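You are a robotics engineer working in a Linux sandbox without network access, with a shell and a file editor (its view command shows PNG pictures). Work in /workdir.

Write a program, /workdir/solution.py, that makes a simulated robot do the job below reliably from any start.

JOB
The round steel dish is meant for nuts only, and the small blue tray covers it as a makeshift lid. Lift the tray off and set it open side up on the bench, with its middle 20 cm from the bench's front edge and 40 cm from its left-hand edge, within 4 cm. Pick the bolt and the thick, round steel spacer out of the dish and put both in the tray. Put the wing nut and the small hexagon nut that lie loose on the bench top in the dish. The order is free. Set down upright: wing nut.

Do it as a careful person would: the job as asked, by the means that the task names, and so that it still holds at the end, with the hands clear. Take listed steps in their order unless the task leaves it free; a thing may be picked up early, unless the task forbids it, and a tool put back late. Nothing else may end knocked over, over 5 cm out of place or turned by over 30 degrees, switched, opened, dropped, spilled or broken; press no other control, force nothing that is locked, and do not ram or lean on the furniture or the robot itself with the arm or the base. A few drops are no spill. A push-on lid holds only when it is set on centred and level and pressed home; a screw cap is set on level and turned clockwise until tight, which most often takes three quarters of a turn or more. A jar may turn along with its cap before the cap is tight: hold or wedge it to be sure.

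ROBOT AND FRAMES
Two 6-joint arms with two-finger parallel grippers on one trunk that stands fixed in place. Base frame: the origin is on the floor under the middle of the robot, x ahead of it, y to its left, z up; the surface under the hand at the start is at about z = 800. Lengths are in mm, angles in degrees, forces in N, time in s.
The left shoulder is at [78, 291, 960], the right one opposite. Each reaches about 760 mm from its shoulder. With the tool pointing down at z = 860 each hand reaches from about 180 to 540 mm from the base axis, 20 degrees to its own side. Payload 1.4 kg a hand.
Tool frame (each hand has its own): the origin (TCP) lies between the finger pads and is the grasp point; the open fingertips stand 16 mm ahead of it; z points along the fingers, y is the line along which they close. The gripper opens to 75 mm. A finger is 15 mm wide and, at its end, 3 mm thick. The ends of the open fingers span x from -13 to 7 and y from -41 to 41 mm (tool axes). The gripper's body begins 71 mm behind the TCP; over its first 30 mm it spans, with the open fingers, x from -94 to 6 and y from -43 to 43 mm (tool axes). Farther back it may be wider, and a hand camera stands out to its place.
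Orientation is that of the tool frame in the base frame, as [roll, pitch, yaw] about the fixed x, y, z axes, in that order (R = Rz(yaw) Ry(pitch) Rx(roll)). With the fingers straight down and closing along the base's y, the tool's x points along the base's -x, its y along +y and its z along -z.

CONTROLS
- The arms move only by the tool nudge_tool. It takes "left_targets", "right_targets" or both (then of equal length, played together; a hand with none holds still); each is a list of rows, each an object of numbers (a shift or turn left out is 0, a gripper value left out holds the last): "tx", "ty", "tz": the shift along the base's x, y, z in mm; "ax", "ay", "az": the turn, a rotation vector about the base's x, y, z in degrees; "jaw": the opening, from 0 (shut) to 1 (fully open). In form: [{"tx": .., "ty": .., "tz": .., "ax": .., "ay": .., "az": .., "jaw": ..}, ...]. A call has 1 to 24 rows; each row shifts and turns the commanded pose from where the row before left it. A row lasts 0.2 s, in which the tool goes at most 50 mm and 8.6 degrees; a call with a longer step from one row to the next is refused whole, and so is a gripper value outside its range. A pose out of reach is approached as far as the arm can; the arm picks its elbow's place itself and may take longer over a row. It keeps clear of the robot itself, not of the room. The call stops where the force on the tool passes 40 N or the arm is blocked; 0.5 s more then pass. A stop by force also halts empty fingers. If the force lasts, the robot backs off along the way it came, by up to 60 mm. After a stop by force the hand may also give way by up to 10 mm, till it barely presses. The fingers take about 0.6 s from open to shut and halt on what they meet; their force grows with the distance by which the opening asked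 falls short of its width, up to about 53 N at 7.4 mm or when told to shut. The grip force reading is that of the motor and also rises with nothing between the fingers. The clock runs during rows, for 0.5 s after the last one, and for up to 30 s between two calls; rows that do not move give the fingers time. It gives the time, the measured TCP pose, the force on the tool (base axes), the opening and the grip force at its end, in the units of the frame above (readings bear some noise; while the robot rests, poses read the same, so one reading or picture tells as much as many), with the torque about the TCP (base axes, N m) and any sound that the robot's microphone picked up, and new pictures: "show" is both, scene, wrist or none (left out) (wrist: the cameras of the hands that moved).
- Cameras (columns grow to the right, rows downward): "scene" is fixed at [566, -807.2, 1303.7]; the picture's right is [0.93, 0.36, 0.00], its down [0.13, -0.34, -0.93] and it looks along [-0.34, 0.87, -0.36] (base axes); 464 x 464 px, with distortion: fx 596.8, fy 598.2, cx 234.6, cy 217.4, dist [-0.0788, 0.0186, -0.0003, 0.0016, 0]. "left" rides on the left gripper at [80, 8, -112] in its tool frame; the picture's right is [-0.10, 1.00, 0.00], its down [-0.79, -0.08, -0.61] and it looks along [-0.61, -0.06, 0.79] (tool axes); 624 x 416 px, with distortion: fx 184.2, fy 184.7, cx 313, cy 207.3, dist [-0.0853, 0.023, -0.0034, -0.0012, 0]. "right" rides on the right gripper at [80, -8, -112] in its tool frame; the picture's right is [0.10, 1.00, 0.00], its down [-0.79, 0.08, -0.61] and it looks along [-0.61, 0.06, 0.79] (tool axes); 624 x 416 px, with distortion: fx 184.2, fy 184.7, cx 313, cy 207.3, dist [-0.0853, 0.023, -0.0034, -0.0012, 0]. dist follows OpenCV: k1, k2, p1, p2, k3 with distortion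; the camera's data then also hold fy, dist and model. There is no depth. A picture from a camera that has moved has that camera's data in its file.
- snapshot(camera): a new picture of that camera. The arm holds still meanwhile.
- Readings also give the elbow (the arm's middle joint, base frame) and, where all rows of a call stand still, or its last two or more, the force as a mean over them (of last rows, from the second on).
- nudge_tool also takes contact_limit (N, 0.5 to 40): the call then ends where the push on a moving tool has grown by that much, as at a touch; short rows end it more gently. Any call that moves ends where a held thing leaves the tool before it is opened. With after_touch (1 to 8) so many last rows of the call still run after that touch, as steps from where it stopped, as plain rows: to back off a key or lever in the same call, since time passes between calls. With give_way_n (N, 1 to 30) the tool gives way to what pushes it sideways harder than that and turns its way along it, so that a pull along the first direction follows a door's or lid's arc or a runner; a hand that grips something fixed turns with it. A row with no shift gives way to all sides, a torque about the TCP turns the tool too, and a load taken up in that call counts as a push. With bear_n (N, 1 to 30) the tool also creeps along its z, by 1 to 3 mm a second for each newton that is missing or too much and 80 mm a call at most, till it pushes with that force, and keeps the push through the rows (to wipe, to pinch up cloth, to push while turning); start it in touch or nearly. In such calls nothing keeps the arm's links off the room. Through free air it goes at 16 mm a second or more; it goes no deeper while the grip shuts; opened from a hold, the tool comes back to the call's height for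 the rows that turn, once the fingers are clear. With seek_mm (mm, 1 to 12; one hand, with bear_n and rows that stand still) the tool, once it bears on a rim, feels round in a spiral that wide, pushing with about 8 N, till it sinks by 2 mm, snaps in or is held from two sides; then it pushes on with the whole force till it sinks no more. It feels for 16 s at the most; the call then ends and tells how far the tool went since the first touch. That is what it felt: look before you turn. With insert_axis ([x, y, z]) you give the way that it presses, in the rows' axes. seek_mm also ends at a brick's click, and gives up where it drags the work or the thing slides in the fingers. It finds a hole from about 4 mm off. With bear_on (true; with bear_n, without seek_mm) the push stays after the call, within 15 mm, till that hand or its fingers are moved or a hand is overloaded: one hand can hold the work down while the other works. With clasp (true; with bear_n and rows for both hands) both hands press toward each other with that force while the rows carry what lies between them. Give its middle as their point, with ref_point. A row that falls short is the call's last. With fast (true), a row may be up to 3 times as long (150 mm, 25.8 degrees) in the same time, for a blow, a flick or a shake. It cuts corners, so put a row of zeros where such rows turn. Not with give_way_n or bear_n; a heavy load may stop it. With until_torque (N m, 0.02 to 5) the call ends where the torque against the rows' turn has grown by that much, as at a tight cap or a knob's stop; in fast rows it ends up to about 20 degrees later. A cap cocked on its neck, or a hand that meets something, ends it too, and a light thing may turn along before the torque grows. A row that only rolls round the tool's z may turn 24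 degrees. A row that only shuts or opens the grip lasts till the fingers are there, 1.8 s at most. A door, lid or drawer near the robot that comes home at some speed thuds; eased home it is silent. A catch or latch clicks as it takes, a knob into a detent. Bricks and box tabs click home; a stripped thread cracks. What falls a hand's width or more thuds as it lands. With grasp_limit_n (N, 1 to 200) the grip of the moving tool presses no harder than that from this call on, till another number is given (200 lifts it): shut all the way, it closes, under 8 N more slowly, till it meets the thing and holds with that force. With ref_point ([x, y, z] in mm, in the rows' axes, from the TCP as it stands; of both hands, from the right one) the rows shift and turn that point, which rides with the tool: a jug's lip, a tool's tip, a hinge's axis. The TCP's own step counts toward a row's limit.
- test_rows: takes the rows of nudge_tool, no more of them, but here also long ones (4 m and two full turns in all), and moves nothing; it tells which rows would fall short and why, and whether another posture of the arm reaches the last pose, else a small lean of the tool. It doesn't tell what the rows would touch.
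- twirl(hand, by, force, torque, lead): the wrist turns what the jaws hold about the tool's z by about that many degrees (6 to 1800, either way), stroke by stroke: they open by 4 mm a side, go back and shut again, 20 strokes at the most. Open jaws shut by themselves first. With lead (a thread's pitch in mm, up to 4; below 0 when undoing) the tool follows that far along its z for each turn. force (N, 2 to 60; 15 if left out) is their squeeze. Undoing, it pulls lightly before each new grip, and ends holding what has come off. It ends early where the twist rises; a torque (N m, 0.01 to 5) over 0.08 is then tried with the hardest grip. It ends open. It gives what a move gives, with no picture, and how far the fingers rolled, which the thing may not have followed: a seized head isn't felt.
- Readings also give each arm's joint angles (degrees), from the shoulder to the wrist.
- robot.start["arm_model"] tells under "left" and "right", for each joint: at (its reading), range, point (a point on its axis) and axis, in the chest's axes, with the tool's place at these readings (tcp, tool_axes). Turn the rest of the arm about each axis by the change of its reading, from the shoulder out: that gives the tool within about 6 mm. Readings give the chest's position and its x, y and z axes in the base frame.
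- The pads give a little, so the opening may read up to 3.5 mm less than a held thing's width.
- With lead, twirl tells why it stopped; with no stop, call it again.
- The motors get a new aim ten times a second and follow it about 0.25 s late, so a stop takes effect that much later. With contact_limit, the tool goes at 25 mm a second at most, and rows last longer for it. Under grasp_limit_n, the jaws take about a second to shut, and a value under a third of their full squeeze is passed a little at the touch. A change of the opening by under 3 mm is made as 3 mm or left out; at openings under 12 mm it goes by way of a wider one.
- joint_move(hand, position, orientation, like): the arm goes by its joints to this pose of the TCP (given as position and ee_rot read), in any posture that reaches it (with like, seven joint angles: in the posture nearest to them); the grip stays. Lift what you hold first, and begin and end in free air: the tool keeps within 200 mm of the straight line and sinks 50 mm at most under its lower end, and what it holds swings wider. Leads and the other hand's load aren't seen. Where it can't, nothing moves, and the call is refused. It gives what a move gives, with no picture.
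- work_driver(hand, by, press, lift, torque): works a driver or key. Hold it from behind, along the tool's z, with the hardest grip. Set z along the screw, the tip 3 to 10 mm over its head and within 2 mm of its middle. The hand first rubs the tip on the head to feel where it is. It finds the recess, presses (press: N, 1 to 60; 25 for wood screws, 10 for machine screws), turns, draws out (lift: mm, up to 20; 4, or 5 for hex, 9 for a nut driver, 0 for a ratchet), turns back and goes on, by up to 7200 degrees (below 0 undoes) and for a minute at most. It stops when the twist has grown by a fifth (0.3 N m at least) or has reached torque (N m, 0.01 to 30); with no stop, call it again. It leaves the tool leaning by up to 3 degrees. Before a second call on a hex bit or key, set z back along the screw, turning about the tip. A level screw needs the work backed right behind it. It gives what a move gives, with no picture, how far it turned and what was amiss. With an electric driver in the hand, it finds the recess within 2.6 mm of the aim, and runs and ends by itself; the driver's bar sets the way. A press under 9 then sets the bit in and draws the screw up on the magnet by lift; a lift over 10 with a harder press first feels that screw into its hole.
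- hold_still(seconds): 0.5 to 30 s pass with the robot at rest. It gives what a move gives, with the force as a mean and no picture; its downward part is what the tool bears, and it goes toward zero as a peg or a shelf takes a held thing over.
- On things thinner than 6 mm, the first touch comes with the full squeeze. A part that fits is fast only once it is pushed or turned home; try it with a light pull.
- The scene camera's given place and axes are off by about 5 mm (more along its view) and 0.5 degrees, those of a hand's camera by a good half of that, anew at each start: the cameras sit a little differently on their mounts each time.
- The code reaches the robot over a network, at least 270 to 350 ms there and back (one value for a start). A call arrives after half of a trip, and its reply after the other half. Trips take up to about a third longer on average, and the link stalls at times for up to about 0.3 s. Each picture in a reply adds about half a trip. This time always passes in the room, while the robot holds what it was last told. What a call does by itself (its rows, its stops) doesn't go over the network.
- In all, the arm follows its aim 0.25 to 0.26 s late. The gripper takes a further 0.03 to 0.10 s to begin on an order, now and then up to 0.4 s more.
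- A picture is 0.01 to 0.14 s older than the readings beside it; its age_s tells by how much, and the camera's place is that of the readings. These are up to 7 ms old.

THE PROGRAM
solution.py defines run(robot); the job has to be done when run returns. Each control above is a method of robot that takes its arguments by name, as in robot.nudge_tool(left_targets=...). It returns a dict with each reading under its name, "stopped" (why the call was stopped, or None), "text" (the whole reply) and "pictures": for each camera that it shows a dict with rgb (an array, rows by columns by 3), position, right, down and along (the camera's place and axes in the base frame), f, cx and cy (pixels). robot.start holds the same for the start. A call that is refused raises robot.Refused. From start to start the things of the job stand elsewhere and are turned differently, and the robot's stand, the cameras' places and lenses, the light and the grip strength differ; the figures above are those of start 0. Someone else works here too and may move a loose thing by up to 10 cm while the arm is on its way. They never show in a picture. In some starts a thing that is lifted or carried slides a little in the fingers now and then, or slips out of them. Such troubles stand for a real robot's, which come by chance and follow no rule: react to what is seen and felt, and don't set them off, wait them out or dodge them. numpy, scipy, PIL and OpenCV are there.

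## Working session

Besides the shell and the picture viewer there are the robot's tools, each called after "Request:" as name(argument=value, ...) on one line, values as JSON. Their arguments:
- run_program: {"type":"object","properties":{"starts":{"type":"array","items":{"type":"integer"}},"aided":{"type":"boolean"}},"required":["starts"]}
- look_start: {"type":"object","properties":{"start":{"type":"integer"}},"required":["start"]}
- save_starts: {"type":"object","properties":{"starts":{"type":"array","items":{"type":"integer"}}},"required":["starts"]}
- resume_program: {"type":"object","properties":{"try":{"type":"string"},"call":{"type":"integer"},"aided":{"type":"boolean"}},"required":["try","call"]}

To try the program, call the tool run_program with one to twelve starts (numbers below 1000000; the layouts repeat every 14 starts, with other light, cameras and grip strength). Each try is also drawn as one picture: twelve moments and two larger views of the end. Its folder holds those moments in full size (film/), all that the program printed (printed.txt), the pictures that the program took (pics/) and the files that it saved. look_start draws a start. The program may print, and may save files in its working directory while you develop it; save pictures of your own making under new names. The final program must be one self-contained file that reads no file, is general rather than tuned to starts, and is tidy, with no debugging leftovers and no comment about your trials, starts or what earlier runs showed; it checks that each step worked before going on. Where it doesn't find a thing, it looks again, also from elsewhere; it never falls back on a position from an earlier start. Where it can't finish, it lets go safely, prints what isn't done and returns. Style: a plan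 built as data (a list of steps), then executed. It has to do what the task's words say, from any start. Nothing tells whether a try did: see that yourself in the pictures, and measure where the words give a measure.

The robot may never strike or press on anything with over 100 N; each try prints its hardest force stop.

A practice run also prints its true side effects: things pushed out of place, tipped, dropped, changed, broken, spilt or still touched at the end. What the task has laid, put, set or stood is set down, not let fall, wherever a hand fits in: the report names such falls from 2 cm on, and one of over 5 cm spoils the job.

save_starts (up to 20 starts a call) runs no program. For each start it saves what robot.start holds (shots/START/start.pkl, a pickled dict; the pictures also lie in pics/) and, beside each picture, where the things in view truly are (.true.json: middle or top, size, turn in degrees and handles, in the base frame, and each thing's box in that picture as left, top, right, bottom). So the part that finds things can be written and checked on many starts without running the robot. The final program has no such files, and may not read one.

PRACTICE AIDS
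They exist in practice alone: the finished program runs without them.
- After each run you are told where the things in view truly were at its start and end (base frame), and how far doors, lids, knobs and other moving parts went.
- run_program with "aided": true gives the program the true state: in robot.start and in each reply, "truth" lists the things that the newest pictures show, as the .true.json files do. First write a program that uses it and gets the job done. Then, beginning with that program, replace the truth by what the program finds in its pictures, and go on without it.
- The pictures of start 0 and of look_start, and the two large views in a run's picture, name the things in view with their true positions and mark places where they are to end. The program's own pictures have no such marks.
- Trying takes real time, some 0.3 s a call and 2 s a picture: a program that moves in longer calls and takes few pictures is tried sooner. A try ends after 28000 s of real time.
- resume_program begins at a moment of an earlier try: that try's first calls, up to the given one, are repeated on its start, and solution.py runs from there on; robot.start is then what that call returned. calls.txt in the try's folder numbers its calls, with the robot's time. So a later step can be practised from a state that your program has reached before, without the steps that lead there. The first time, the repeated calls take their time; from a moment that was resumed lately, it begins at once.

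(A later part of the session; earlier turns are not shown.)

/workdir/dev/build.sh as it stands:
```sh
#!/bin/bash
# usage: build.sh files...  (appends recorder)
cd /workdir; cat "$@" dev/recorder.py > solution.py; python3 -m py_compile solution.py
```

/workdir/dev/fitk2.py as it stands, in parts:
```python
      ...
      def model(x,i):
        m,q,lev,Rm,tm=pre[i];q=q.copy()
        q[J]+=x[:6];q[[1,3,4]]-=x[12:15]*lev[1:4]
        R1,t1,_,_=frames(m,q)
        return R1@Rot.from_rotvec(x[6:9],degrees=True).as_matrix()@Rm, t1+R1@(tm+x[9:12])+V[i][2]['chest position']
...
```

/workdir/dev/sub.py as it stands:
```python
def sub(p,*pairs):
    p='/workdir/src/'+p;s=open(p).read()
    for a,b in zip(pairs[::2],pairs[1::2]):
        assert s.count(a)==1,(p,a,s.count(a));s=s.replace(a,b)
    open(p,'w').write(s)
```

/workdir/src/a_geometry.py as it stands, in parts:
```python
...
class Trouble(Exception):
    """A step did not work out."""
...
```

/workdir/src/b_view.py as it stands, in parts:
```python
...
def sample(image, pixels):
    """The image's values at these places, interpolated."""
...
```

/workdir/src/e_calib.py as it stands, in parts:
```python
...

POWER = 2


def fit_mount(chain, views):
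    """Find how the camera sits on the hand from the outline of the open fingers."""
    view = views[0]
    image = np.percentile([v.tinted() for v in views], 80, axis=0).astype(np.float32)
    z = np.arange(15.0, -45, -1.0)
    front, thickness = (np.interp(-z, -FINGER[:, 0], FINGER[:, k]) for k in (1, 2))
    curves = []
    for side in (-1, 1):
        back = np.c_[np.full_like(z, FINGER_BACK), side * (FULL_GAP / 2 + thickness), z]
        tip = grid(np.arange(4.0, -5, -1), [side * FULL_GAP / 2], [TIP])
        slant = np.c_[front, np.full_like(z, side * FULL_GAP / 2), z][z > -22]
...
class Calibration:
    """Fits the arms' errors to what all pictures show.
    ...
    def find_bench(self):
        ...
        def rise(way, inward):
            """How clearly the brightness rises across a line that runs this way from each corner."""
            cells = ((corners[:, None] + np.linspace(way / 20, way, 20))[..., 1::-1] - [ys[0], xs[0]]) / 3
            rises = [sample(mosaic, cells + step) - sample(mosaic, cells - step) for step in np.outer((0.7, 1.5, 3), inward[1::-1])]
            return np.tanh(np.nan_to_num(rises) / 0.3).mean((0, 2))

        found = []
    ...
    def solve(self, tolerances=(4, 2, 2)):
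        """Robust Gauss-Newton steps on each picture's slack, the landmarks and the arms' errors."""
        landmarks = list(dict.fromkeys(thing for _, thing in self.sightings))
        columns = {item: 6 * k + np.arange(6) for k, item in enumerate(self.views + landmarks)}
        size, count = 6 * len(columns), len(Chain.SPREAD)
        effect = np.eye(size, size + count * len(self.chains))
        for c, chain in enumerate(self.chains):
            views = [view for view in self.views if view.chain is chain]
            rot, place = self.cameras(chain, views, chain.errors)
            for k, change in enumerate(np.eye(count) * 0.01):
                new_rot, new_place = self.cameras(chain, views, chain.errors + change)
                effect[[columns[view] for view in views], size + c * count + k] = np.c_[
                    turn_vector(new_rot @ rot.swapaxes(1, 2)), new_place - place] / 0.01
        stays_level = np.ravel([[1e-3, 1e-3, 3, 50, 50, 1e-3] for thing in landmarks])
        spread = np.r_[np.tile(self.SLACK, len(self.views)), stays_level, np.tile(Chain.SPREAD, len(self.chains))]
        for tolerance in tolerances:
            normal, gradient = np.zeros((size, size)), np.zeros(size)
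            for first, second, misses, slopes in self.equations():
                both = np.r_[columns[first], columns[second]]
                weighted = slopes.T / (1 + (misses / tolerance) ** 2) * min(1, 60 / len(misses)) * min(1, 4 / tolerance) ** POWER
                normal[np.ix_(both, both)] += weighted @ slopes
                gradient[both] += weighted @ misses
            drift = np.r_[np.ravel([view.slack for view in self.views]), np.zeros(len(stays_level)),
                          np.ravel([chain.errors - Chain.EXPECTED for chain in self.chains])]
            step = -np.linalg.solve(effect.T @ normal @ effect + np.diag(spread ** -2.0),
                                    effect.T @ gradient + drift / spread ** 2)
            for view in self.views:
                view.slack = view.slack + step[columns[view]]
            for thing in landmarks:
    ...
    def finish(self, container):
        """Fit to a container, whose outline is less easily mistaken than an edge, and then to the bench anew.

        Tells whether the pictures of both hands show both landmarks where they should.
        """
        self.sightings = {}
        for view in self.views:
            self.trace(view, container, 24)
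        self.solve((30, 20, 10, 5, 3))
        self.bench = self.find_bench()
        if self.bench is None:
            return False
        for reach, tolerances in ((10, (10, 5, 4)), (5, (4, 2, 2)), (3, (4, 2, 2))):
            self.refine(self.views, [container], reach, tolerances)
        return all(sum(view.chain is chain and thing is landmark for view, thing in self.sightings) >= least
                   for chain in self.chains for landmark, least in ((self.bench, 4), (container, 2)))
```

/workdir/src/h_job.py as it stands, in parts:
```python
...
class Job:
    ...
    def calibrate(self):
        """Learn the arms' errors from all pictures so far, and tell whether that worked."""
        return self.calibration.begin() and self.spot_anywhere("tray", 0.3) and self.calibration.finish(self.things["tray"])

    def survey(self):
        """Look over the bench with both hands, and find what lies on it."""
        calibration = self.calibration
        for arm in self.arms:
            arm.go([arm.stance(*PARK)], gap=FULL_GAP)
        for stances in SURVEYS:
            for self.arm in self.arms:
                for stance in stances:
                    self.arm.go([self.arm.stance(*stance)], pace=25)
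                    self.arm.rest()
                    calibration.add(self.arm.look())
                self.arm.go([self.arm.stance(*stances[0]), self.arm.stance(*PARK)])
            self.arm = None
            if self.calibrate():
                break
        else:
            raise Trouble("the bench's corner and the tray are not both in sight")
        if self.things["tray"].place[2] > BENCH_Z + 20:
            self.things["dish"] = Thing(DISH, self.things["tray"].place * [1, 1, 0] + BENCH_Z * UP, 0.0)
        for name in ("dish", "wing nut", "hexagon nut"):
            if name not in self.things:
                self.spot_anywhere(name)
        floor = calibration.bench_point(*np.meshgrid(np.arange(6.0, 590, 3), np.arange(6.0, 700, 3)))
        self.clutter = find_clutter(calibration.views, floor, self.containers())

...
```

```bash
cd /workdir/dev; export OMP_NUM_THREADS=1 OPENBLAS_NUM_THREADS=1; python3 - <<'EOF'
from sub import sub
sub('../src/e_calib.py',
'''                weighted = slopes.T / (1 + (misses / tolerance) ** 2) * min(1, 60 / len(misses)) * min(1, 4 / tolerance) ** POWER
''','''                trust = min(1, 60 / len(misses)) * min(1, 4 / tolerance) ** 2
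                weighted = slopes.T * trust / (1 + (misses / tolerance) ** 2)
''','''

POWER = 2


def fit_mount(''','''

def fit_mount(''',
'''        """Robust Gauss-Newton steps on each picture's slack, the landmarks and the arms' errors."""
''','''        """Robust Gauss-Newton steps on each picture's slack, the landmarks and the arms' errors.

        The wider a step's tolerance for misses, the less the pictures count against the arms' model.
        """
''',
'''                   for chain in self.chains for landmark, least in ((self.bench, 4), (container, 2)))
''','''                   for chain in self.chains for landmark, least in ((self.bench, 4), (container, 2)))

    def is_strained(self):
        """Whether a picture needs more slack than the joints are likely to have."""
        return any(np.linalg.norm(view.slack / self.SLACK) > 8 for view in self.views)
''',
'''            rises = [sample(mosaic, cells + step) - sample(mosaic, cells - step) for step in np.outer((0.7, 1.5, 3), inward[1::-1])]
''','''            rises = [sample(mosaic, cells + step) - sample(mosaic, cells - step)
                     for step in np.outer((0.7, 1.5, 3), inward[1::-1])]
''')
sub('../src/h_job.py',
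'''            if self.calibrate():
                break
        else:
            raise Trouble(''','''            is_fitted = self.calibrate()
            if is_fitted and not calibration.is_strained():
                break
        if not is_fitted:
            raise Trouble(''')
EOF
cat > force2.py <<'EOF'


_strained = Calibration.is_strained
Calibration.is_strained = lambda s: len(s.views) == 12 or _strained(s)
EOF
cd /workdir; dev/build.sh src/*.py dev/force2.py; python3 -c "import solution"
```

```text
(no output)
```

Request:
run_program(starts=[126,139], aided=true)

```text
start 126: the program ran to its end; ended at 379 s after 161 calls; force stops 0; side effects: none; picture: runs/024_start126/film.png
truly, at the start (base frame, mm): fuse tray middle [353.0, 70.0, 850.0], turned -90.0 degrees; workbench top top [450.0, 10.0, 800.0], turned -90.0 degrees; fuse tray top [353.0, 70.0, 845.0], turned -90.0 degrees; wing nut middle [227.0, 158.0, 810.0], turned 104.0 degrees; nut dish top [353.0, 70.0, 814.0], turned -90.0 degrees; nut middle [403.0, 175.0, 804.0], turned 29.0 degrees; insulating tape middle [453.0, 240.0, 809.0], turned -90.0 degrees; steel parts dish middle [353.0, 70.0, 821.0], turned -90.0 degrees; flat screwdriver middle [518.0, 60.0, 815.0], turned -94.0 degrees; cross screwdriver middle [573.0, 50.0, 815.0], turned -82.0 degrees; sponge middle [500.0, -300.0, 816.0]; spare breaker middle [669.0, 470.0, 1065.0], turned -90.0 degrees
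truly, at the end (base frame, mm): fuse tray middle [385.0, -88.0, 808.0], turned -131.0 degrees; workbench top top [450.0, 10.0, 800.0], turned -90.0 degrees; bolt middle [393.0, -71.0, 813.0], turned 58.0 degrees; fuse tray top [385.0, -88.0, 803.0], turned -131.0 degrees; steel spacer middle [366.0, -111.0, 811.0], turned -111.0 degrees; wing nut middle [354.0, 46.0, 824.0], turned 103.0 degrees; nut dish top [353.0, 70.0, 814.0], turned -90.0 degrees; nut middle [330.0, 69.0, 818.0], turned 31.0 degrees; mains lead plug middle [533.0, -400.0, 825.0], turned -90.0 degrees; sponge middle [500.0, -300.0, 816.0]; insulating tape middle [453.0, 240.0, 809.0], turned -90.0 degrees; bench socket knob middle [570.0, -475.0, 832.0], turned to 45.0 degrees (shut -45.0, open 45.0); mains lead connector middle [478.0, -706.0, 810.0], turned 0.0 degrees; steel parts dish middle [353.0, 70.0, 821.0], turned -90.0 degrees; fuse test button middle [698.0, -450.0, 876.0], slid to -0.0 (shut 0.0, open 4.0); heater dial middle [704.0, -290.0, 878.0], turned to 0.0 degrees (shut 0.0, open 270.0)
truly, parts that move: third spare breaker switch turns from 0 (shut) to 76 (open) degrees: -0 at the start, -0 to -0 on the way, -0 at the end; second spare breaker switch turns from 0 (shut) to 76 (open) degrees: -0 at the start, -0 to -0 on the way, -0 at the end; bench socket knob turns from -45 (shut) to 45 (open) degrees: 45 at the start, 45 to 45 on the way, 45 at the end; fuse test button slides from 0 (shut) to 4 (open) mm: -0 at the start, -0 to -0 on the way, -0 at the end; heater dial turns from 0 (shut) to 270 (open) degrees: 0 at the start, 0 to 0 on the way, 0 at the end; fan start button slides from 0 (shut) to 4 (open) mm: -0 at the start, -0 to -0 on the way, -0 at the end; top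 middle parts cabinet drawer slides from 0 (shut) to 125 (open) mm: 0 at the start, 0 to 0 on the way, 0 at the end; bottom middle parts cabinet drawer slides from 0 (shut) to 125 (open) mm: 0 at the start, 0 to 0 on the way, 0 at the end
All done.

start 139: the program ran to its end; ended at 391 s after 165 calls; force stops 0; side effects: none; picture: runs/024_start139/film.png
truly, at the start (base frame, mm): fuse tray middle [553.0, 70.0, 850.0], turned -90.0 degrees; workbench top top [550.0, 10.0, 800.0], turned -90.0 degrees; fuse tray top [553.0, 70.0, 845.0], turned -90.0 degrees; wing nut middle [536.0, 170.0, 810.0], turned -163.0 degrees; nut dish top [553.0, 70.0, 814.0], turned -90.0 degrees; nut middle [517.0, 212.0, 804.0], turned -57.0 degrees; steel parts dish middle [553.0, 70.0, 821.0], turned -90.0 degrees; insulating tape middle [653.0, 240.0, 809.0], turned -90.0 degrees; sponge middle [600.0, -300.0, 816.0]
truly, at the end (base frame, mm): fuse tray middle [490.0, -93.0, 808.0], turned -80.0 degrees; workbench top top [550.0, 10.0, 800.0], turned -90.0 degrees; bolt middle [482.0, -77.0, 813.0], turned -89.0 degrees; fuse tray top [490.0, -93.0, 803.0], turned -80.0 degrees; steel spacer middle [495.0, -123.0, 811.0], turned -72.0 degrees; wing nut middle [549.0, 102.0, 824.0], turned -103.0 degrees; nut dish top [553.0, 70.0, 814.0], turned -90.0 degrees; nut middle [522.0, 79.0, 818.0], turned -63.0 degrees; sponge middle [600.0, -300.0, 816.0]; mains lead plug middle [633.0, -400.0, 825.0], turned -90.0 degrees; bench socket knob middle [670.0, -475.0, 832.0], turned to 45.0 degrees (shut -45.0, open 45.0); insulating tape middle [653.0, 240.0, 809.0], turned -90.0 degrees
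truly, parts that move: bench socket knob turns from -45 (shut) to 45 (open) degrees: 45 at the start, 45 to 45 on the way, 45 at the end; fan start button slides from 0 (shut) to 4 (open) mm: -0 at the start, -0 to -0 on the way, -0 at the end; fan stop button slides from 0 (shut) to 4 (open) mm: -0 at the start, -0 to -0 on the way, -0 at the end; heater dial turns from 0 (shut) to 270 (open) degrees: 0 at the start, 0 to 0 on the way, 0 at the end; fourth spare breaker switch turns from 0 (shut) to 76 (open) degrees: -0 at the start, -0 to -0 on the way, -0 at the end; fuse test button slides from 0 (shut) to 4 (open) mm: -0 at the start, -0 to -0 on the way, -0 at the end; bottom middle parts cabinet drawer slides from 0 (shut) to 125 (open) mm: 0 at the start, 0 to 0 on the way, 0 at the end; top middle parts cabinet drawer slides from 0 (shut) to 125 (open) mm: 0 at the start, 0 to 0 on the way, 0 at the end
All done.
```

```bash
cd /workdir/dev; python3 - <<'EOF'
from sub import sub
sub('../src/h_job.py',
'''        if not is_fitted:
            raise Trouble(''','''        if not is_fitted:
            self.things.clear()
            raise Trouble(''')
EOF
cd /workdir; cp -r src old/src_v6; dev/build.sh src/*.py; python3 -c "import solution"
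```

```text
(no output)
```

Request:
run_program(starts=[127,128,129,130,131,132,133,134,135,136,137,138], aided=true)

```text
start 127: the program ran to its end; ended at 298 s after 133 calls; force stops 0; side effects: none; picture: runs/025_start127/film.png
truly, at the start (base frame, mm): fuse tray middle [418.0, -30.0, 850.0], turned -90.0 degrees; workbench top top [550.0, -90.0, 800.0], turned -90.0 degrees; fuse tray top [418.0, -30.0, 845.0], turned -90.0 degrees; wing nut middle [408.0, 139.0, 810.0], turned -83.0 degrees; nut dish top [418.0, -30.0, 814.0], turned -90.0 degrees; nut middle [478.0, 79.0, 804.0], turned -19.0 degrees; steel parts dish middle [418.0, -30.0, 821.0], turned -90.0 degrees; insulating tape middle [518.0, 140.0, 809.0], turned -90.0 degrees; flat screwdriver middle [583.0, -40.0, 815.0], turned -94.0 degrees; cross screwdriver middle [638.0, -50.0, 815.0], turned -82.0 degrees; sponge middle [600.0, -400.0, 816.0]
truly, at the end (base frame, mm): fuse tray middle [486.0, -190.0, 808.0], turned -89.0 degrees; workbench top top [550.0, -90.0, 800.0], turned -90.0 degrees; bolt middle [487.0, -207.0, 813.0], turned -89.0 degrees; fuse tray top [486.0, -190.0, 803.0], turned -89.0 degrees; steel spacer middle [485.0, -159.0, 811.0], turned -89.0 degrees; wing nut middle [419.0, -4.0, 824.0], turned -110.0 degrees; nut dish top [418.0, -30.0, 814.0], turned -90.0 degrees; nut middle [396.0, -31.0, 818.0], turned -19.0 degrees; sponge middle [600.0, -400.0, 816.0]; mains lead plug middle [633.0, -500.0, 825.0], turned -90.0 degrees; insulating tape middle [518.0, 140.0, 809.0], turned -90.0 degrees; bench socket knob middle [670.0, -575.0, 832.0], turned to 45.0 degrees (shut -45.0, open 45.0); steel parts dish middle [418.0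, -30.0, 821.0], turned -90.0 degrees
truly, parts that move: bench socket knob turns from -45 (shut) to 45 (open) degrees: 45 at the start, 45 to 45 on the way, 45 at the end; third spare breaker switch turns from 0 (shut) to 76 (open) degrees: -0 at the start, -0 to -0 on the way, -0 at the end; fourth spare breaker switch turns from 0 (shut) to 76 (open) degrees: -0 at the start, -0 to -0 on the way, -0 at the end; fan start button slides from 0 (shut) to 4 (open) mm: -0 at the start, -0 to -0 on the way, -0 at the end; fan stop button slides from 0 (shut) to 4 (open) mm: -0 at the start, -0 to -0 on the way, -0 at the end; heater dial turns from 0 (shut) to 270 (open) degrees: 0 at the start, 0 to 0 on the way, 0 at the end
All done.

start 128: the program ran to its end; ended at 294 s after 130 calls; force stops 0; side effects: none; picture: runs/025_start128/film.png
truly, at the start (base frame, mm): fuse tray middle [424.0, 20.0, 850.0], turned -90.0 degrees; workbench top top [500.0, -40.0, 800.0], turned -90.0 degrees; bolt middle [424.0, 40.0, 823.0], turned -90.0 degrees; fuse tray top [424.0, 20.0, 845.0], turned -90.0 degrees; wing nut middle [316.0, 159.0, 810.0], turned 37.0 degrees; nut middle [368.0, 199.0, 804.0], turned 146.0 degrees; steel parts dish middle [424.0, 20.0, 821.0], turned -90.0 degrees; insulating tape middle [524.0, 190.0, 809.0], turned -90.0 degrees; flat screwdriver middle [589.0, 10.0, 815.0], turned -94.0 degrees; cross screwdriver middle [644.0, 0.0, 815.0], turned -82.0 degrees; sponge middle [550.0, -350.0, 816.0]
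truly, at the end (base frame, mm): fuse tray middle [438.0, -140.0, 808.0], turned -90.0 degrees; workbench top top [500.0, -40.0, 800.0], turned -90.0 degrees; bolt middle [437.0, -161.0, 813.0], turned -70.0 degrees; fuse tray top [438.0, -140.0, 803.0], turned -90.0 degrees; steel spacer middle [437.0, -111.0, 811.0], turned -101.0 degrees; wing nut middle [430.0, -4.0, 824.0], turned 37.0 degrees; nut dish top [424.0, 20.0, 814.0], turned -90.0 degrees; nut middle [399.0, 21.0, 818.0], turned 149.0 degrees; sponge middle [550.0, -350.0, 816.0]; mains lead plug middle [583.0, -450.0, 825.0], turned -90.0 degrees; insulating tape middle [524.0, 190.0, 809.0], turned -90.0 degrees; bench socket knob middle [620.0, -525.0, 832.0], turned to 45.0 degrees (shut -45.0, open 45.0); fourth spare breaker switch middle [703.0, 420.0, 1102.0], turned to -0.0 degrees (shut 0.0, open 76.0); third spare breaker switch middle [703.0, 480.0, 1102.0], turned to -0.0 degrees (shut 0.0, open 76.0); spare breaker middle [718.0, 420.0, 1065.0], turned -90.0 degrees; spare breaker middle [718.0, 480.0, 1065.0], turned -90.0 degrees
truly, parts that move: fourth spare breaker switch turns from 0 (shut) to 76 (open) degrees: -0 at the start, -0 to -0 on the way, -0 at the end; third spare breaker switch turns from 0 (shut) to 76 (open) degrees: -0 at the start, -0 to -0 on the way, -0 at the end; second spare breaker switch turns from 0 (shut) to 76 (open) degrees: -0 at the start, -0 to -0 on the way, -0 at the end; bench socket knob turns from -45 (shut) to 45 (open) degrees: 45 at the start, 45 to 45 on the way, 45 at the end; fan start button slides from 0 (shut) to 4 (open) mm: -0 at the start, -0 to -0 on the way, -0 at the end; fan stop button slides from 0 (shut) to 4 (open) mm: -0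 at the start, -0 to -0 on the way, -0 at the end; heater dial turns from 0 (shut) to 270 (open) degrees: 0 at the start, 0 to 0 on the way, 0 at the end
All done.

start 129: the program ran to its end; ended at 297 s after 132 calls; force stops 0; side effects: none; picture: runs/025_start129/film.png
truly, at the start (base frame, mm): fuse tray middle [434.0, 20.0, 850.0], turned -90.0 degrees; workbench top top [550.0, -40.0, 800.0], turned -90.0 degrees; fuse tray top [434.0, 20.0, 845.0], turned -90.0 degrees; steel spacer middle [434.0, -10.0, 821.0], turned -90.0 degrees; wing nut middle [354.0, 183.0, 810.0], turned 170.0 degrees; nut middle [368.0, 124.0, 804.0], turned -126.0 degrees; steel parts dish middle [434.0, 20.0, 821.0], turned -90.0 degrees; insulating tape middle [534.0, 190.0, 809.0], turned -90.0 degrees; flat screwdriver middle [599.0, 10.0, 815.0], turned -94.0 degrees; cross screwdriver middle [654.0, 0.0, 815.0], turned -82.0 degrees
truly, at the end (base frame, mm): fuse tray middle [488.0, -140.0, 808.0], turned -89.0 degrees; workbench top top [550.0, -40.0, 800.0], turned -90.0 degrees; bolt middle [487.0, -158.0, 813.0], turned -88.0 degrees; fuse tray top [488.0, -140.0, 803.0], turned -89.0 degrees; steel spacer middle [487.0, -104.0, 811.0], turned -99.0 degrees; wing nut middle [435.0, 43.0, 824.0], turned -177.0 degrees; nut dish top [434.0, 20.0, 814.0], turned -90.0 degrees; nut middle [410.0, 20.0, 818.0], turned -124.0 degrees; sponge middle [600.0, -350.0, 816.0]; insulating tape middle [534.0, 190.0, 809.0], turned -90.0 degrees; mains lead plug middle [633.0, -450.0, 825.0], turned -90.0 degrees; bench socket knob middle [670.0, -525.0, 832.0], turned to 45.0 degrees (shut -45.0, open 45.0)
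truly, parts that move: bench socket knob turns from -45 (shut) to 45 (open) degrees: 45 at the start, 45 to 45 on the way, 45 at the end; fan start button slides from 0 (shut) to 4 (open) mm: -0 at the start, -0 to -0 on the way, -0 at the end; fan stop button slides from 0 (shut) to 4 (open) mm: -0 at the start, -0 to -0 on the way, -0 at the end; heater dial turns from 0 (shut) to 270 (open) degrees: 0 at the start, 0 to 0 on the way, 0 at the end
All done.

start 130: the program ran to its end; ended at 297 s after 131 calls; force stops 0; side effects: none; picture: runs/025_start130/film.png
truly, at the start (base frame, mm): fuse tray middle [373.0, 20.0, 850.0], turned -90.0 degrees; workbench top top [450.0, -40.0, 800.0], turned -90.0 degrees; fuse tray top [373.0, 20.0, 845.0], turned -90.0 degrees; steel spacer middle [373.0, -10.0, 821.0], turned -90.0 degrees; wing nut middle [227.0, 156.0, 810.0], turned -154.0 degrees; nut dish top [373.0, 20.0, 814.0], turned -90.0 degrees; nut middle [255.0, 200.0, 804.0], turned -24.0 degrees; steel parts dish middle [373.0, 20.0, 821.0], turned -90.0 degrees; insulating tape middle [473.0, 190.0, 809.0], turned -90.0 degrees; flat screwdriver middle [538.0, 10.0, 815.0], turned -94.0 degrees; cross screwdriver middle [593.0, 0.0, 815.0], turned -82.0 degrees; sponge middle [500.0, -350.0, 816.0]
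truly, at the end (base frame, mm): fuse tray middle [385.0, -142.0, 808.0], turned -89.0 degrees; workbench top top [450.0, -40.0, 800.0], turned -90.0 degrees; bolt middle [386.0, -162.0, 813.0], turned -90.0 degrees; fuse tray top [385.0, -142.0, 803.0], turned -89.0 degrees; steel spacer middle [385.0, -110.0, 811.0], turned -89.0 degrees; wing nut middle [374.0, 44.0, 824.0], turned -154.0 degrees; nut dish top [373.0, 20.0, 814.0], turned -90.0 degrees; nut middle [350.0, 22.0, 818.0], turned -19.0 degrees; sponge middle [500.0, -350.0, 816.0]; mains lead plug middle [533.0, -450.0, 825.0], turned -90.0 degrees; insulating tape middle [473.0, 190.0, 809.0], turned -90.0 degrees; bench socket knob middle [570.0, -525.0, 832.0], turned to 45.0 degrees (shut -45.0, open 45.0); spare breaker middle [669.0, 420.0, 1065.0], turned -90.0 degrees; spare breaker middle [669.0, 480.0, 1065.0], turned -90.0 degrees; spare breaker middle [669.0, 540.0, 1065.0], turned -90.0 degrees; spare breaker middle [669.0, 600.0, 1065.0], turned -90.0 degrees
truly, parts that move: third spare breaker switch turns from 0 (shut) to 76 (open) degrees: -0 at the start, -0 to -0 on the way, -0 at the end; second spare breaker switch turns from 0 (shut) to 76 (open) degrees: -0 at the start, -0 to -0 on the way, -0 at the end; bench socket knob turns from -45 (shut) to 45 (open) degrees: 45 at the start, 45 to 45 on the way, 45 at the end; fuse test button slides from 0 (shut) to 4 (open) mm: -0 at the start, -0 to -0 on the way, -0 at the end; heater dial turns from 0 (shut) to 270 (open) degrees: 0 at the start, 0 to 0 on the way, 0 at the end; top left parts cabinet drawer slides from 0 (shut) to 125 (open) mm: 0 at the start, 0 to 0 on the way, 0 at the end; fan start button slides from 0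 (shut) to 4 (open) mm: -0 at the start, -0 to -0 on the way, -0 at the end; fan stop button slides from 0 (shut) to 4 (open) mm: -0 at the start, -0 to -0 on the way, -0 at the end
All done.

start 131: the program ran to its end; ended at 364 s after 155 calls; force stops 0; side effects: none; picture: runs/025_start131/film.png
truly, at the start (base frame, mm): fuse tray middle [512.0, 20.0, 850.0], turned -90.0 degrees; workbench top top [500.0, -40.0, 800.0], turned -90.0 degrees; fuse tray top [512.0, 20.0, 845.0], turned -90.0 degrees; wing nut middle [432.0, 167.0, 810.0], turned -31.0 degrees; nut dish top [512.0, 20.0, 814.0], turned -90.0 degrees; nut middle [493.0, 187.0, 804.0], turned -149.0 degrees; steel parts dish middle [512.0, 20.0, 821.0], turned -90.0 degrees; sponge middle [550.0, -350.0, 816.0]; insulating tape middle [612.0, 190.0, 809.0], turned -90.0 degrees; flat screwdriver middle [677.0, 10.0, 815.0], turned -94.0 degrees
truly, at the end (base frame, mm): fuse tray middle [440.0, -144.0, 808.0], turned -88.0 degrees; workbench top top [500.0, -40.0, 800.0], turned -90.0 degrees; bolt middle [439.0, -124.0, 813.0], turned -77.0 degrees; fuse tray top [440.0, -144.0, 803.0], turned -88.0 degrees; steel spacer middle [440.0, -173.0, 811.0], turned -99.0 degrees; wing nut middle [513.0, 43.0, 824.0], turned -24.0 degrees; nut dish top [512.0, 20.0, 814.0], turned -90.0 degrees; nut middle [479.0, 30.0, 818.0], turned -161.0 degrees; sponge middle [550.0, -350.0, 816.0]; mains lead plug middle [583.0, -450.0, 825.0], turned -90.0 degrees; bench socket knob middle [620.0, -525.0, 832.0], turned to 45.0 degrees (shut -45.0, open 45.0); spare breaker middle [719.0, 420.0, 1065.0], turned -90.0 degrees; insulating tape middle [612.0, 190.0, 809.0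], turned -90.0 degrees; spare breaker middle [719.0, 480.0, 1065.0], turned -90.0 degrees; spare breaker middle [719.0, 540.0, 1065.0], turned -90.0 degrees
truly, parts that move: third spare breaker switch turns from 0 (shut) to 76 (open) degrees: -0 at the start, -0 to -0 on the way, -0 at the end; second spare breaker switch turns from 0 (shut) to 76 (open) degrees: -0 at the start, -0 to -0 on the way, -0 at the end; bench socket knob turns from -45 (shut) to 45 (open) degrees: 45 at the start, 45 to 45 on the way, 45 at the end; fourth spare breaker switch turns from 0 (shut) to 76 (open) degrees: -0 at the start, -0 to -0 on the way, -0 at the end; fan start button slides from 0 (shut) to 4 (open) mm: -0 at the start, -0 to -0 on the way, -0 at the end; top left parts cabinet drawer slides from 0 (shut) to 125 (open) mm: 0 at the start, 0 to 0 on the way, 0 at the end; fan stop button slides from 0 (shut) to 4 (open) mm: -0 at the start, -0 to -0 on the way, -0 at the end; heater dial turns from 0 (shut) to 270 (open) degrees: 0 at the start, 0 to 0 on the way, 0 at the end
All done.

start 132: the program ran to its end; ended at 324 s after 142 calls; force stops 0; side effects: none; picture: runs/025_start132/film.png
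truly, at the start (base frame, mm): fuse tray middle [371.0, 70.0, 850.0], turned -90.0 degrees; workbench top top [450.0, 10.0, 800.0], turned -90.0 degrees; fuse tray top [371.0, 70.0, 845.0], turned -90.0 degrees; wing nut middle [262.0, 103.0, 810.0], turned -23.0 degrees; nut dish top [371.0, 70.0, 814.0], turned -90.0 degrees; nut middle [473.0, 125.0, 804.0], turned 106.0 degrees; insulating tape middle [471.0, 240.0, 809.0], turned -90.0 degrees; steel parts dish middle [371.0, 70.0, 821.0], turned -90.0 degrees; flat screwdriver middle [536.0, 60.0, 815.0], turned -94.0 degrees; cross screwdriver middle [591.0, 50.0, 815.0], turned -82.0 degrees; sponge middle [500.0, -300.0, 816.0]; spare breaker middle [669.0, 470.0, 1065.0], turned -90.0 degrees
truly, at the end (base frame, mm): fuse tray middle [394.0, -95.0, 808.0], turned -130.0 degrees; workbench top top [450.0, 10.0, 800.0], turned -90.0 degrees; bolt middle [401.0, -75.0, 813.0], turned -151.0 degrees; fuse tray top [394.0, -95.0, 803.0], turned -130.0 degrees; steel spacer middle [382.0, -116.0, 811.0], turned -60.0 degrees; wing nut middle [372.0, 45.0, 824.0], turned -23.0 degrees; nut dish top [371.0, 70.0, 814.0], turned -90.0 degrees; nut middle [348.0, 70.0, 818.0], turned 105.0 degrees; mains lead plug middle [533.0, -400.0, 825.0], turned -90.0 degrees; sponge middle [500.0, -300.0, 816.0]; insulating tape middle [471.0, 240.0, 809.0], turned -90.0 degrees; bench socket knob middle [570.0, -475.0, 832.0], turned to 45.0 degrees (shut -45.0, open 45.0); mains lead connector middle [478.0, -706.0, 810.0], turned 0.0 degrees; steel parts dish middle [371.0, 70.0, 821.0], turned -90.0 degrees; fuse test button middle [698.0, -450.0, 876.0], slid to -0.0 (shut 0.0, open 4.0); heater dial middle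 [704.0, -290.0, 878.0], turned to 0.0 degrees (shut 0.0, open 270.0)
truly, parts that move: third spare breaker switch turns from 0 (shut) to 76 (open) degrees: -0 at the start, -0 to -0 on the way, -0 at the end; second spare breaker switch turns from 0 (shut) to 76 (open) degrees: -0 at the start, -0 to -0 on the way, -0 at the end; bench socket knob turns from -45 (shut) to 45 (open) degrees: 45 at the start, 45 to 45 on the way, 45 at the end; fuse test button slides from 0 (shut) to 4 (open) mm: -0 at the start, -0 to -0 on the way, -0 at the end; heater dial turns from 0 (shut) to 270 (open) degrees: 0 at the start, 0 to 0 on the way, 0 at the end; fan start button slides from 0 (shut) to 4 (open) mm: -0 at the start, -0 to -0 on the way, -0 at the end; top middle parts cabinet drawer slides from 0 (shut) to 125 (open) mm: 0 at the start, 0 to 0 on the way, 0 at the end; bottom middle parts cabinet drawer slides from 0 (shut) to 125 (open) mm: 0 at the start, 0 to 0 on the way, 0 at the end
All done.

start 133: the program ran to its end; ended at 307 s after 133 calls; force stops 0; side effects: none; picture: runs/025_start133/film.png
truly, at the start (base frame, mm): fuse tray middle [403.0, 20.0, 850.0], turned -90.0 degrees; workbench top top [550.0, -40.0, 800.0], turned -90.0 degrees; bolt middle [403.0, 40.0, 823.0], turned -90.0 degrees; fuse tray top [403.0, 20.0, 845.0], turned -90.0 degrees; steel spacer middle [403.0, -10.0, 821.0], turned -90.0 degrees; wing nut middle [418.0, 199.0, 810.0], turned 177.0 degrees; nut dish top [403.0, 20.0, 814.0], turned -90.0 degrees; nut middle [387.0, 166.0, 804.0], turned -84.0 degrees; steel parts dish middle [403.0, 20.0, 821.0], turned -90.0 degrees; insulating tape middle [503.0, 190.0, 809.0], turned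 -90.0 degrees; flat screwdriver middle [568.0, 10.0, 815.0], turned -94.0 degrees; cross screwdriver middle [623.0, 0.0, 815.0], turned -82.0 degrees
truly, at the end (base frame, mm): fuse tray middle [481.0, -140.0, 808.0], turned -90.0 degrees; workbench top top [550.0, -40.0, 800.0], turned -90.0 degrees; bolt middle [484.0, -122.0, 813.0], turned -88.0 degrees; fuse tray top [481.0, -140.0, 803.0], turned -90.0 degrees; steel spacer middle [485.0, -170.0, 811.0], turned -100.0 degrees; wing nut middle [409.0, 42.0, 824.0], turned 176.0 degrees; nut dish top [403.0, 20.0, 814.0], turned -90.0 degrees; nut middle [380.0, 20.0, 818.0], turned -125.0 degrees; insulating tape middle [503.0, 190.0, 809.0], turned -90.0 degrees; sponge middle [600.0, -350.0, 816.0]; mains lead plug middle [633.0, -450.0, 825.0], turned -90.0 degrees; bench socket knob middle [670.0, -525.0, 832.0], turned to 45.0 degrees (shut -45.0, open 45.0); steel parts dish middle [403.0, 20.0, 821.0], turned -90.0 degrees
truly, parts that move: bench socket knob turns from -45 (shut) to 45 (open) degrees: 45 at the start, 45 to 45 on the way, 45 at the end; fan start button slides from 0 (shut) to 4 (open) mm: -0 at the start, -0 to -0 on the way, -0 at the end; fan stop button slides from 0 (shut) to 4 (open) mm: -0 at the start, -0 to -0 on the way, -0 at the end; heater dial turns from 0 (shut) to 270 (open) degrees: 0 at the start, 0 to 0 on the way, 0 at the end
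All done.

start 134: the program ran to its end; ended at 366 s after 161 calls; force stops 0; side effects: none; picture: runs/025_start134/film.png
truly, at the start (base frame, mm): fuse tray middle [519.0, 20.0, 850.0], turned -90.0 degrees; workbench top top [500.0, -40.0, 800.0], turned -90.0 degrees; bolt middle [519.0, 40.0, 823.0], turned -90.0 degrees; fuse tray top [519.0, 20.0, 845.0], turned -90.0 degrees; steel spacer middle [519.0, -10.0, 821.0], turned -90.0 degrees; wing nut middle [377.0, 76.0, 810.0], turned 73.0 degrees; nut middle [433.0, 211.0, 804.0], turned 78.0 degrees; steel parts dish middle [519.0, 20.0, 821.0], turned -90.0 degrees; sponge middle [550.0, -350.0, 816.0]; insulating tape middle [619.0, 190.0, 809.0], turned -90.0 degrees
truly, at the end (base frame, mm): fuse tray middle [441.0, -140.0, 808.0], turned -89.0 degrees; workbench top top [500.0, -40.0, 800.0], turned -90.0 degrees; bolt middle [440.0, -120.0, 813.0], turned -79.0 degrees; fuse tray top [441.0, -140.0, 803.0], turned -89.0 degrees; steel spacer middle [439.0, -173.0, 811.0], turned -37.0 degrees; wing nut middle [516.0, 50.0, 824.0], turned 55.0 degrees; nut dish top [519.0, 20.0, 814.0], turned -90.0 degrees; nut middle [495.0, 35.0, 818.0], turned 80.0 degrees; sponge middle [550.0, -350.0, 816.0]; mains lead plug middle [583.0, -450.0, 825.0], turned -90.0 degrees; bench socket knob middle [620.0, -525.0, 832.0], turned to 45.0 degrees (shut -45.0, open 45.0); spare breaker middle [719.0, 420.0, 1065.0], turned -90.0 degrees; insulating tape middle [619.0, 190.0, 809.0], turned -90.0 degrees
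truly, parts that move: fourth spare breaker switch turns from 0 (shut) to 76 (open) degrees: -0 at the start, -0 to -0 on the way, -0 at the end; third spare breaker switch turns from 0 (shut) to 76 (open) degrees: -0 at the start, -0 to -0 on the way, -0 at the end; second spare breaker switch turns from 0 (shut) to 76 (open) degrees: -0 at the start, -0 to -0 on the way, -0 at the end; bench socket knob turns from -45 (shut) to 45 (open) degrees: 45 at the start, 45 to 45 on the way, 45 at the end; fan start button slides from 0 (shut) to 4 (open) mm: -0 at the start, -0 to -0 on the way, -0 at the end; fan stop button slides from 0 (shut) to 4 (open) mm: -0 at the start, -0 to -0 on the way, -0 at the end; heater dial turns from 0 (shut) to 270 (open) degrees: 0 at the start, 0 to 0 on the way, 0 at the end; bottom middle parts cabinet drawer slides from 0 (shut) to 125 (open) mm: 0 at the start, 0 to 0 on the way, 0 at the end
Moving the spacer into the tray: stopped in row 15 (right hand): the held thing left the tool; the commanded pose is now the measured one
All done.

start 135: the program ran to its end; ended at 318 s after 136 calls; force stops 0; side effects: none; picture: runs/025_start135/film.png
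truly, at the start (base frame, mm): fuse tray middle [460.0, 5.0, 850.0], turned -90.0 degrees; workbench top top [500.0, -90.0, 800.0], turned -90.0 degrees; fuse tray top [460.0, 5.0, 845.0], turned -90.0 degrees; steel spacer middle [460.0, -25.0, 821.0], turned -90.0 degrees; wing nut middle [294.0, 110.0, 810.0], turned -82.0 degrees; nut middle [505.0, 112.0, 804.0], turned -112.0 degrees; steel parts dish middle [460.0, 5.0, 821.0], turned -90.0 degrees; insulating tape middle [560.0, 175.0, 809.0], turned -90.0 degrees; flat screwdriver middle [625.0, -5.0, 815.0], turned -94.0 degrees
truly, at the end (base frame, mm): fuse tray middle [434.0, -194.0, 808.0], turned -90.0 degrees; workbench top top [500.0, -90.0, 800.0], turned -90.0 degrees; bolt middle [435.0, -218.0, 813.0], turned -69.0 degrees; fuse tray top [434.0, -194.0, 803.0], turned -90.0 degrees; steel spacer middle [436.0, -163.0, 811.0], turned -90.0 degrees; wing nut middle [437.0, 6.0, 824.0], turned -112.0 degrees; nut dish top [460.0, 5.0, 814.0], turned -90.0 degrees; nut middle [460.0, 31.0, 818.0], turned -111.0 degrees; sponge middle [550.0, -400.0, 816.0]; mains lead plug middle [583.0, -500.0, 825.0], turned -90.0 degrees; bench socket knob middle [620.0, -575.0, 832.0], turned to 45.0 degrees (shut -45.0, open 45.0); insulating tape middle [560.0, 175.0, 809.0], turned -90.0 degrees
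truly, parts that move: third spare breaker switch turns from 0 (shut) to 76 (open) degrees: -0 at the start, -0 to -0 on the way, -0 at the end; fourth spare breaker switch turns from 0 (shut) to 76 (open) degrees: -0 at the start, -0 to -0 on the way, -0 at the end; second spare breaker switch turns from 0 (shut) to 76 (open) degrees: -0 at the start, -0 to -0 on the way, -0 at the end; first spare breaker switch turns from 0 (shut) to 76 (open) degrees: -0 at the start, -0 to -0 on the way, -0 at the end; bench socket knob turns from -45 (shut) to 45 (open) degrees: 45 at the start, 45 to 45 on the way, 45 at the end; fan start button slides from 0 (shut) to 4 (open) mm: -0 at the start, -0 to -0 on the way, -0 at the end; fan stop button slides from 0 (shut) to 4 (open) mm: -0 at the start, -0 to -0 on the way, -0 at the end; heater dial turns from 0 (shut) to 270 (open) degrees: 0 at the start, 0 to 0 on the way, 0 at the end
All done.

start 136: the program ran to its end; ended at 310 s after 135 calls; force stops 0; side effects: none; picture: runs/025_start136/film.png
truly, at the start (base frame, mm): fuse tray middle [456.0, 20.0, 850.0], turned -90.0 degrees; workbench top top [600.0, -40.0, 800.0], turned -90.0 degrees; fuse tray top [456.0, 20.0, 845.0], turned -90.0 degrees; wing nut middle [380.0, 177.0, 810.0], turned 180.0 degrees; nut dish top [456.0, 20.0, 814.0], turned -90.0 degrees; nut middle [472.0, 168.0, 804.0], turned -47.0 degrees; steel parts dish middle [456.0, 20.0, 821.0], turned -90.0 degrees; insulating tape middle [556.0, 190.0, 809.0], turned -90.0 degrees; flat screwdriver middle [621.0, 10.0, 815.0], turned -94.0 degrees; cross screwdriver middle [676.0, 0.0, 815.0], turned -82.0 degrees
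truly, at the end (base frame, mm): fuse tray middle [536.0, -139.0, 808.0], turned -89.0 degrees; workbench top top [600.0, -40.0, 800.0], turned -90.0 degrees; bolt middle [531.0, -159.0, 813.0], turned -88.0 degrees; fuse tray top [536.0, -139.0, 803.0], turned -89.0 degrees; steel spacer middle [538.0, -107.0, 811.0], turned -89.0 degrees; wing nut middle [458.0, 43.0, 824.0], turned -143.0 degrees; nut dish top [457.0, 20.0, 814.0], turned -90.0 degrees; nut middle [433.0, 28.0, 818.0], turned -45.0 degrees; insulating tape middle [556.0, 190.0, 809.0], turned -90.0 degrees; sponge middle [650.0, -350.0, 816.0]; mains lead plug middle [683.0, -450.0, 825.0], turned -90.0 degrees; steel parts dish middle [457.0, 20.0, 821.0], turned -90.0 degrees
truly, parts that move: fan start button slides from 0 (shut) to 4 (open) mm: -0 at the start, -0 to -0 on the way, -0 at the end; fan stop button slides from 0 (shut) to 4 (open) mm: -0 at the start, -0 to -0 on the way, -0 at the end; heater dial turns from 0 (shut) to 270 (open) degrees: 0 at the start, 0 to 0 on the way, 0 at the end; bench socket knob turns from -45 (shut) to 45 (open) degrees: 45 at the start, 45 to 45 on the way, 45 at the end
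All done.

start 137: the program ran to its end; ended at 316 s after 138 calls; force stops 0; side effects: none; picture: runs/025_start137/film.png
truly, at the start (base frame, mm): fuse tray middle [476.0, 20.0, 850.0], turned -90.0 degrees; workbench top top [450.0, -40.0, 800.0], turned -90.0 degrees; fuse tray top [476.0, 20.0, 845.0], turned -90.0 degrees; steel spacer middle [476.0, -10.0, 821.0], turned -90.0 degrees; wing nut middle [324.0, 199.0, 810.0], turned 86.0 degrees; nut dish top [476.0, 20.0, 814.0], turned -90.0 degrees; nut middle [404.0, 199.0, 804.0], turned -117.0 degrees; steel parts dish middle [476.0, 20.0, 821.0], turned -90.0 degrees; insulating tape middle [576.0, 190.0, 809.0], turned -90.0 degrees; sponge middle [500.0, -350.0, 816.0]; flat screwdriver middle [641.0, 10.0, 815.0], turned -94.0 degrees
truly, at the end (base frame, mm): fuse tray middle [393.0, -140.0, 808.0], turned -90.0 degrees; workbench top top [450.0, -40.0, 800.0], turned -90.0 degrees; bolt middle [393.0, -161.0, 813.0], turned -90.0 degrees; fuse tray top [393.0, -140.0, 803.0], turned -90.0 degrees; steel spacer middle [393.0, -112.0, 811.0], turned -70.0 degrees; wing nut middle [468.0, 46.0, 824.0], turned 75.0 degrees; nut dish top [476.0, 20.0, 814.0], turned -90.0 degrees; nut middle [454.0, 20.0, 818.0], turned -57.0 degrees; sponge middle [500.0, -350.0, 816.0]; mains lead plug middle [533.0, -450.0, 825.0], turned -90.0 degrees; bench socket knob middle [570.0, -525.0, 832.0], turned to 45.0 degrees (shut -45.0, open 45.0); spare breaker middle [668.0, 420.0, 1065.0], turned -90.0 degrees; spare breaker middle [668.0, 480.0, 1065.0], turned -90.0 degrees; spare breaker middle [668.0, 540.0, 1065.0], turned -90.0 degrees; insulating tape middle [576.0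, 190.0, 809.0], turned -90.0 degrees; spare breaker middle [668.0, 600.0, 1065.0], turned -90.0 degrees
truly, parts that move: fourth spare breaker switch turns from 0 (shut) to 76 (open) degrees: -0 at the start, -0 to -0 on the way, -0 at the end; third spare breaker switch turns from 0 (shut) to 76 (open) degrees: -0 at the start, -0 to -0 on the way, -0 at the end; second spare breaker switch turns from 0 (shut) to 76 (open) degrees: -0 at the start, -0 to -0 on the way, -0 at the end; bench socket knob turns from -45 (shut) to 45 (open) degrees: 45 at the start, 45 to 45 on the way, 45 at the end; fuse test button slides from 0 (shut) to 4 (open) mm: -0 at the start, -0 to -0 on the way, -0 at the end; heater dial turns from 0 (shut) to 270 (open) degrees: 0 at the start, 0 to 0 on the way, 0 at the end; top left parts cabinet drawer slides from 0 (shut) to 125 (open) mm: 0 at the start, 0 to 0 on the way, 0 at the end; fan start button slides from 0 (shut) to 4 (open) mm: -0 at the start, -0 to -0 on the way, -0 at the end
All done.

start 138: the program ran to its end; ended at 351 s after 151 calls; force stops 0; side effects: none; picture: runs/025_start138/film.png
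truly, at the start (base frame, mm): fuse tray middle [512.0, 70.0, 850.0], turned -90.0 degrees; workbench top top [450.0, 10.0, 800.0], turned -90.0 degrees; bolt middle [512.0, 90.0, 823.0], turned -90.0 degrees; fuse tray top [512.0, 70.0, 845.0], turned -90.0 degrees; steel spacer middle [512.0, 40.0, 821.0], turned -90.0 degrees; wing nut middle [418.0, 249.0, 810.0], turned 147.0 degrees; nut dish top [512.0, 70.0, 814.0], turned -90.0 degrees; nut middle [562.0, 178.0, 804.0], turned -114.0 degrees; steel parts dish middle [512.0, 70.0, 821.0], turned -90.0 degrees; insulating tape middle [612.0, 240.0, 809.0], turned -90.0 degrees; sponge middle [500.0, -300.0, 816.0]; flat screwdriver middle [677.0, 60.0, 815.0], turned -94.0 degrees; spare breaker middle [669.0, 470.0, 1065.0], turned -90.0 degrees
truly, at the end (base frame, mm): fuse tray middle [390.0, -95.0, 808.0], turned -120.0 degrees; workbench top top [450.0, 10.0, 800.0], turned -90.0 degrees; bolt middle [399.0, -76.0, 813.0], turned -99.0 degrees; fuse tray top [390.0, -95.0, 803.0], turned -120.0 degrees; steel spacer middle [372.0, -110.0, 811.0], turned -30.0 degrees; wing nut middle [509.0, 92.0, 824.0], turned 57.0 degrees; nut dish top [512.0, 70.0, 814.0], turned -90.0 degrees; nut middle [489.0, 72.0, 818.0], turned -125.0 degrees; mains lead plug middle [533.0, -400.0, 825.0], turned -90.0 degrees; sponge middle [500.0, -300.0, 816.0]; bench socket knob middle [570.0, -475.0, 832.0], turned to 45.0 degrees (shut -45.0, open 45.0); spare breaker middle [669.0, 470.0, 1065.0], turned -90.0 degrees; mains lead connector middle [478.0, -706.0, 810.0], turned 0.0 degrees; insulating tape middle [612.0, 240.0, 809.0], turned -90.0 degrees; fuse test button middle [698.0, -450.0, 876.0], slid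 to -0.0 (shut 0.0, open 4.0); heater dial middle [704.0, -290.0, 878.0], turned to 0.0 degrees (shut 0.0, open 270.0)
truly, parts that move: third spare breaker switch turns from 0 (shut) to 76 (open) degrees: -0 at the start, -0 to -0 on the way, -0 at the end; second spare breaker switch turns from 0 (shut) to 76 (open) degrees: -0 at the start, -0 to -0 on the way, -0 at the end; bench socket knob turns from -45 (shut) to 45 (open) degrees: 45 at the start, 45 to 45 on the way, 45 at the end; fuse test button slides from 0 (shut) to 4 (open) mm: -0 at the start, -0 to -0 on the way, -0 at the end; heater dial turns from 0 (shut) to 270 (open) degrees: 0 at the start, 0 to 0 on the way, 0 at the end; fan start button slides from 0 (shut) to 4 (open) mm: -0 at the start, -0 to -0 on the way, -0 at the end; fan stop button slides from 0 (shut) to 4 (open) mm: -0 at the start, -0 to -0 on the way, -0 at the end; bottom left parts cabinet drawer slides from 0 (shut) to 125 (open) mm: 0 at the start, 0 to 0 on the way, 0 at the end
All done.
```

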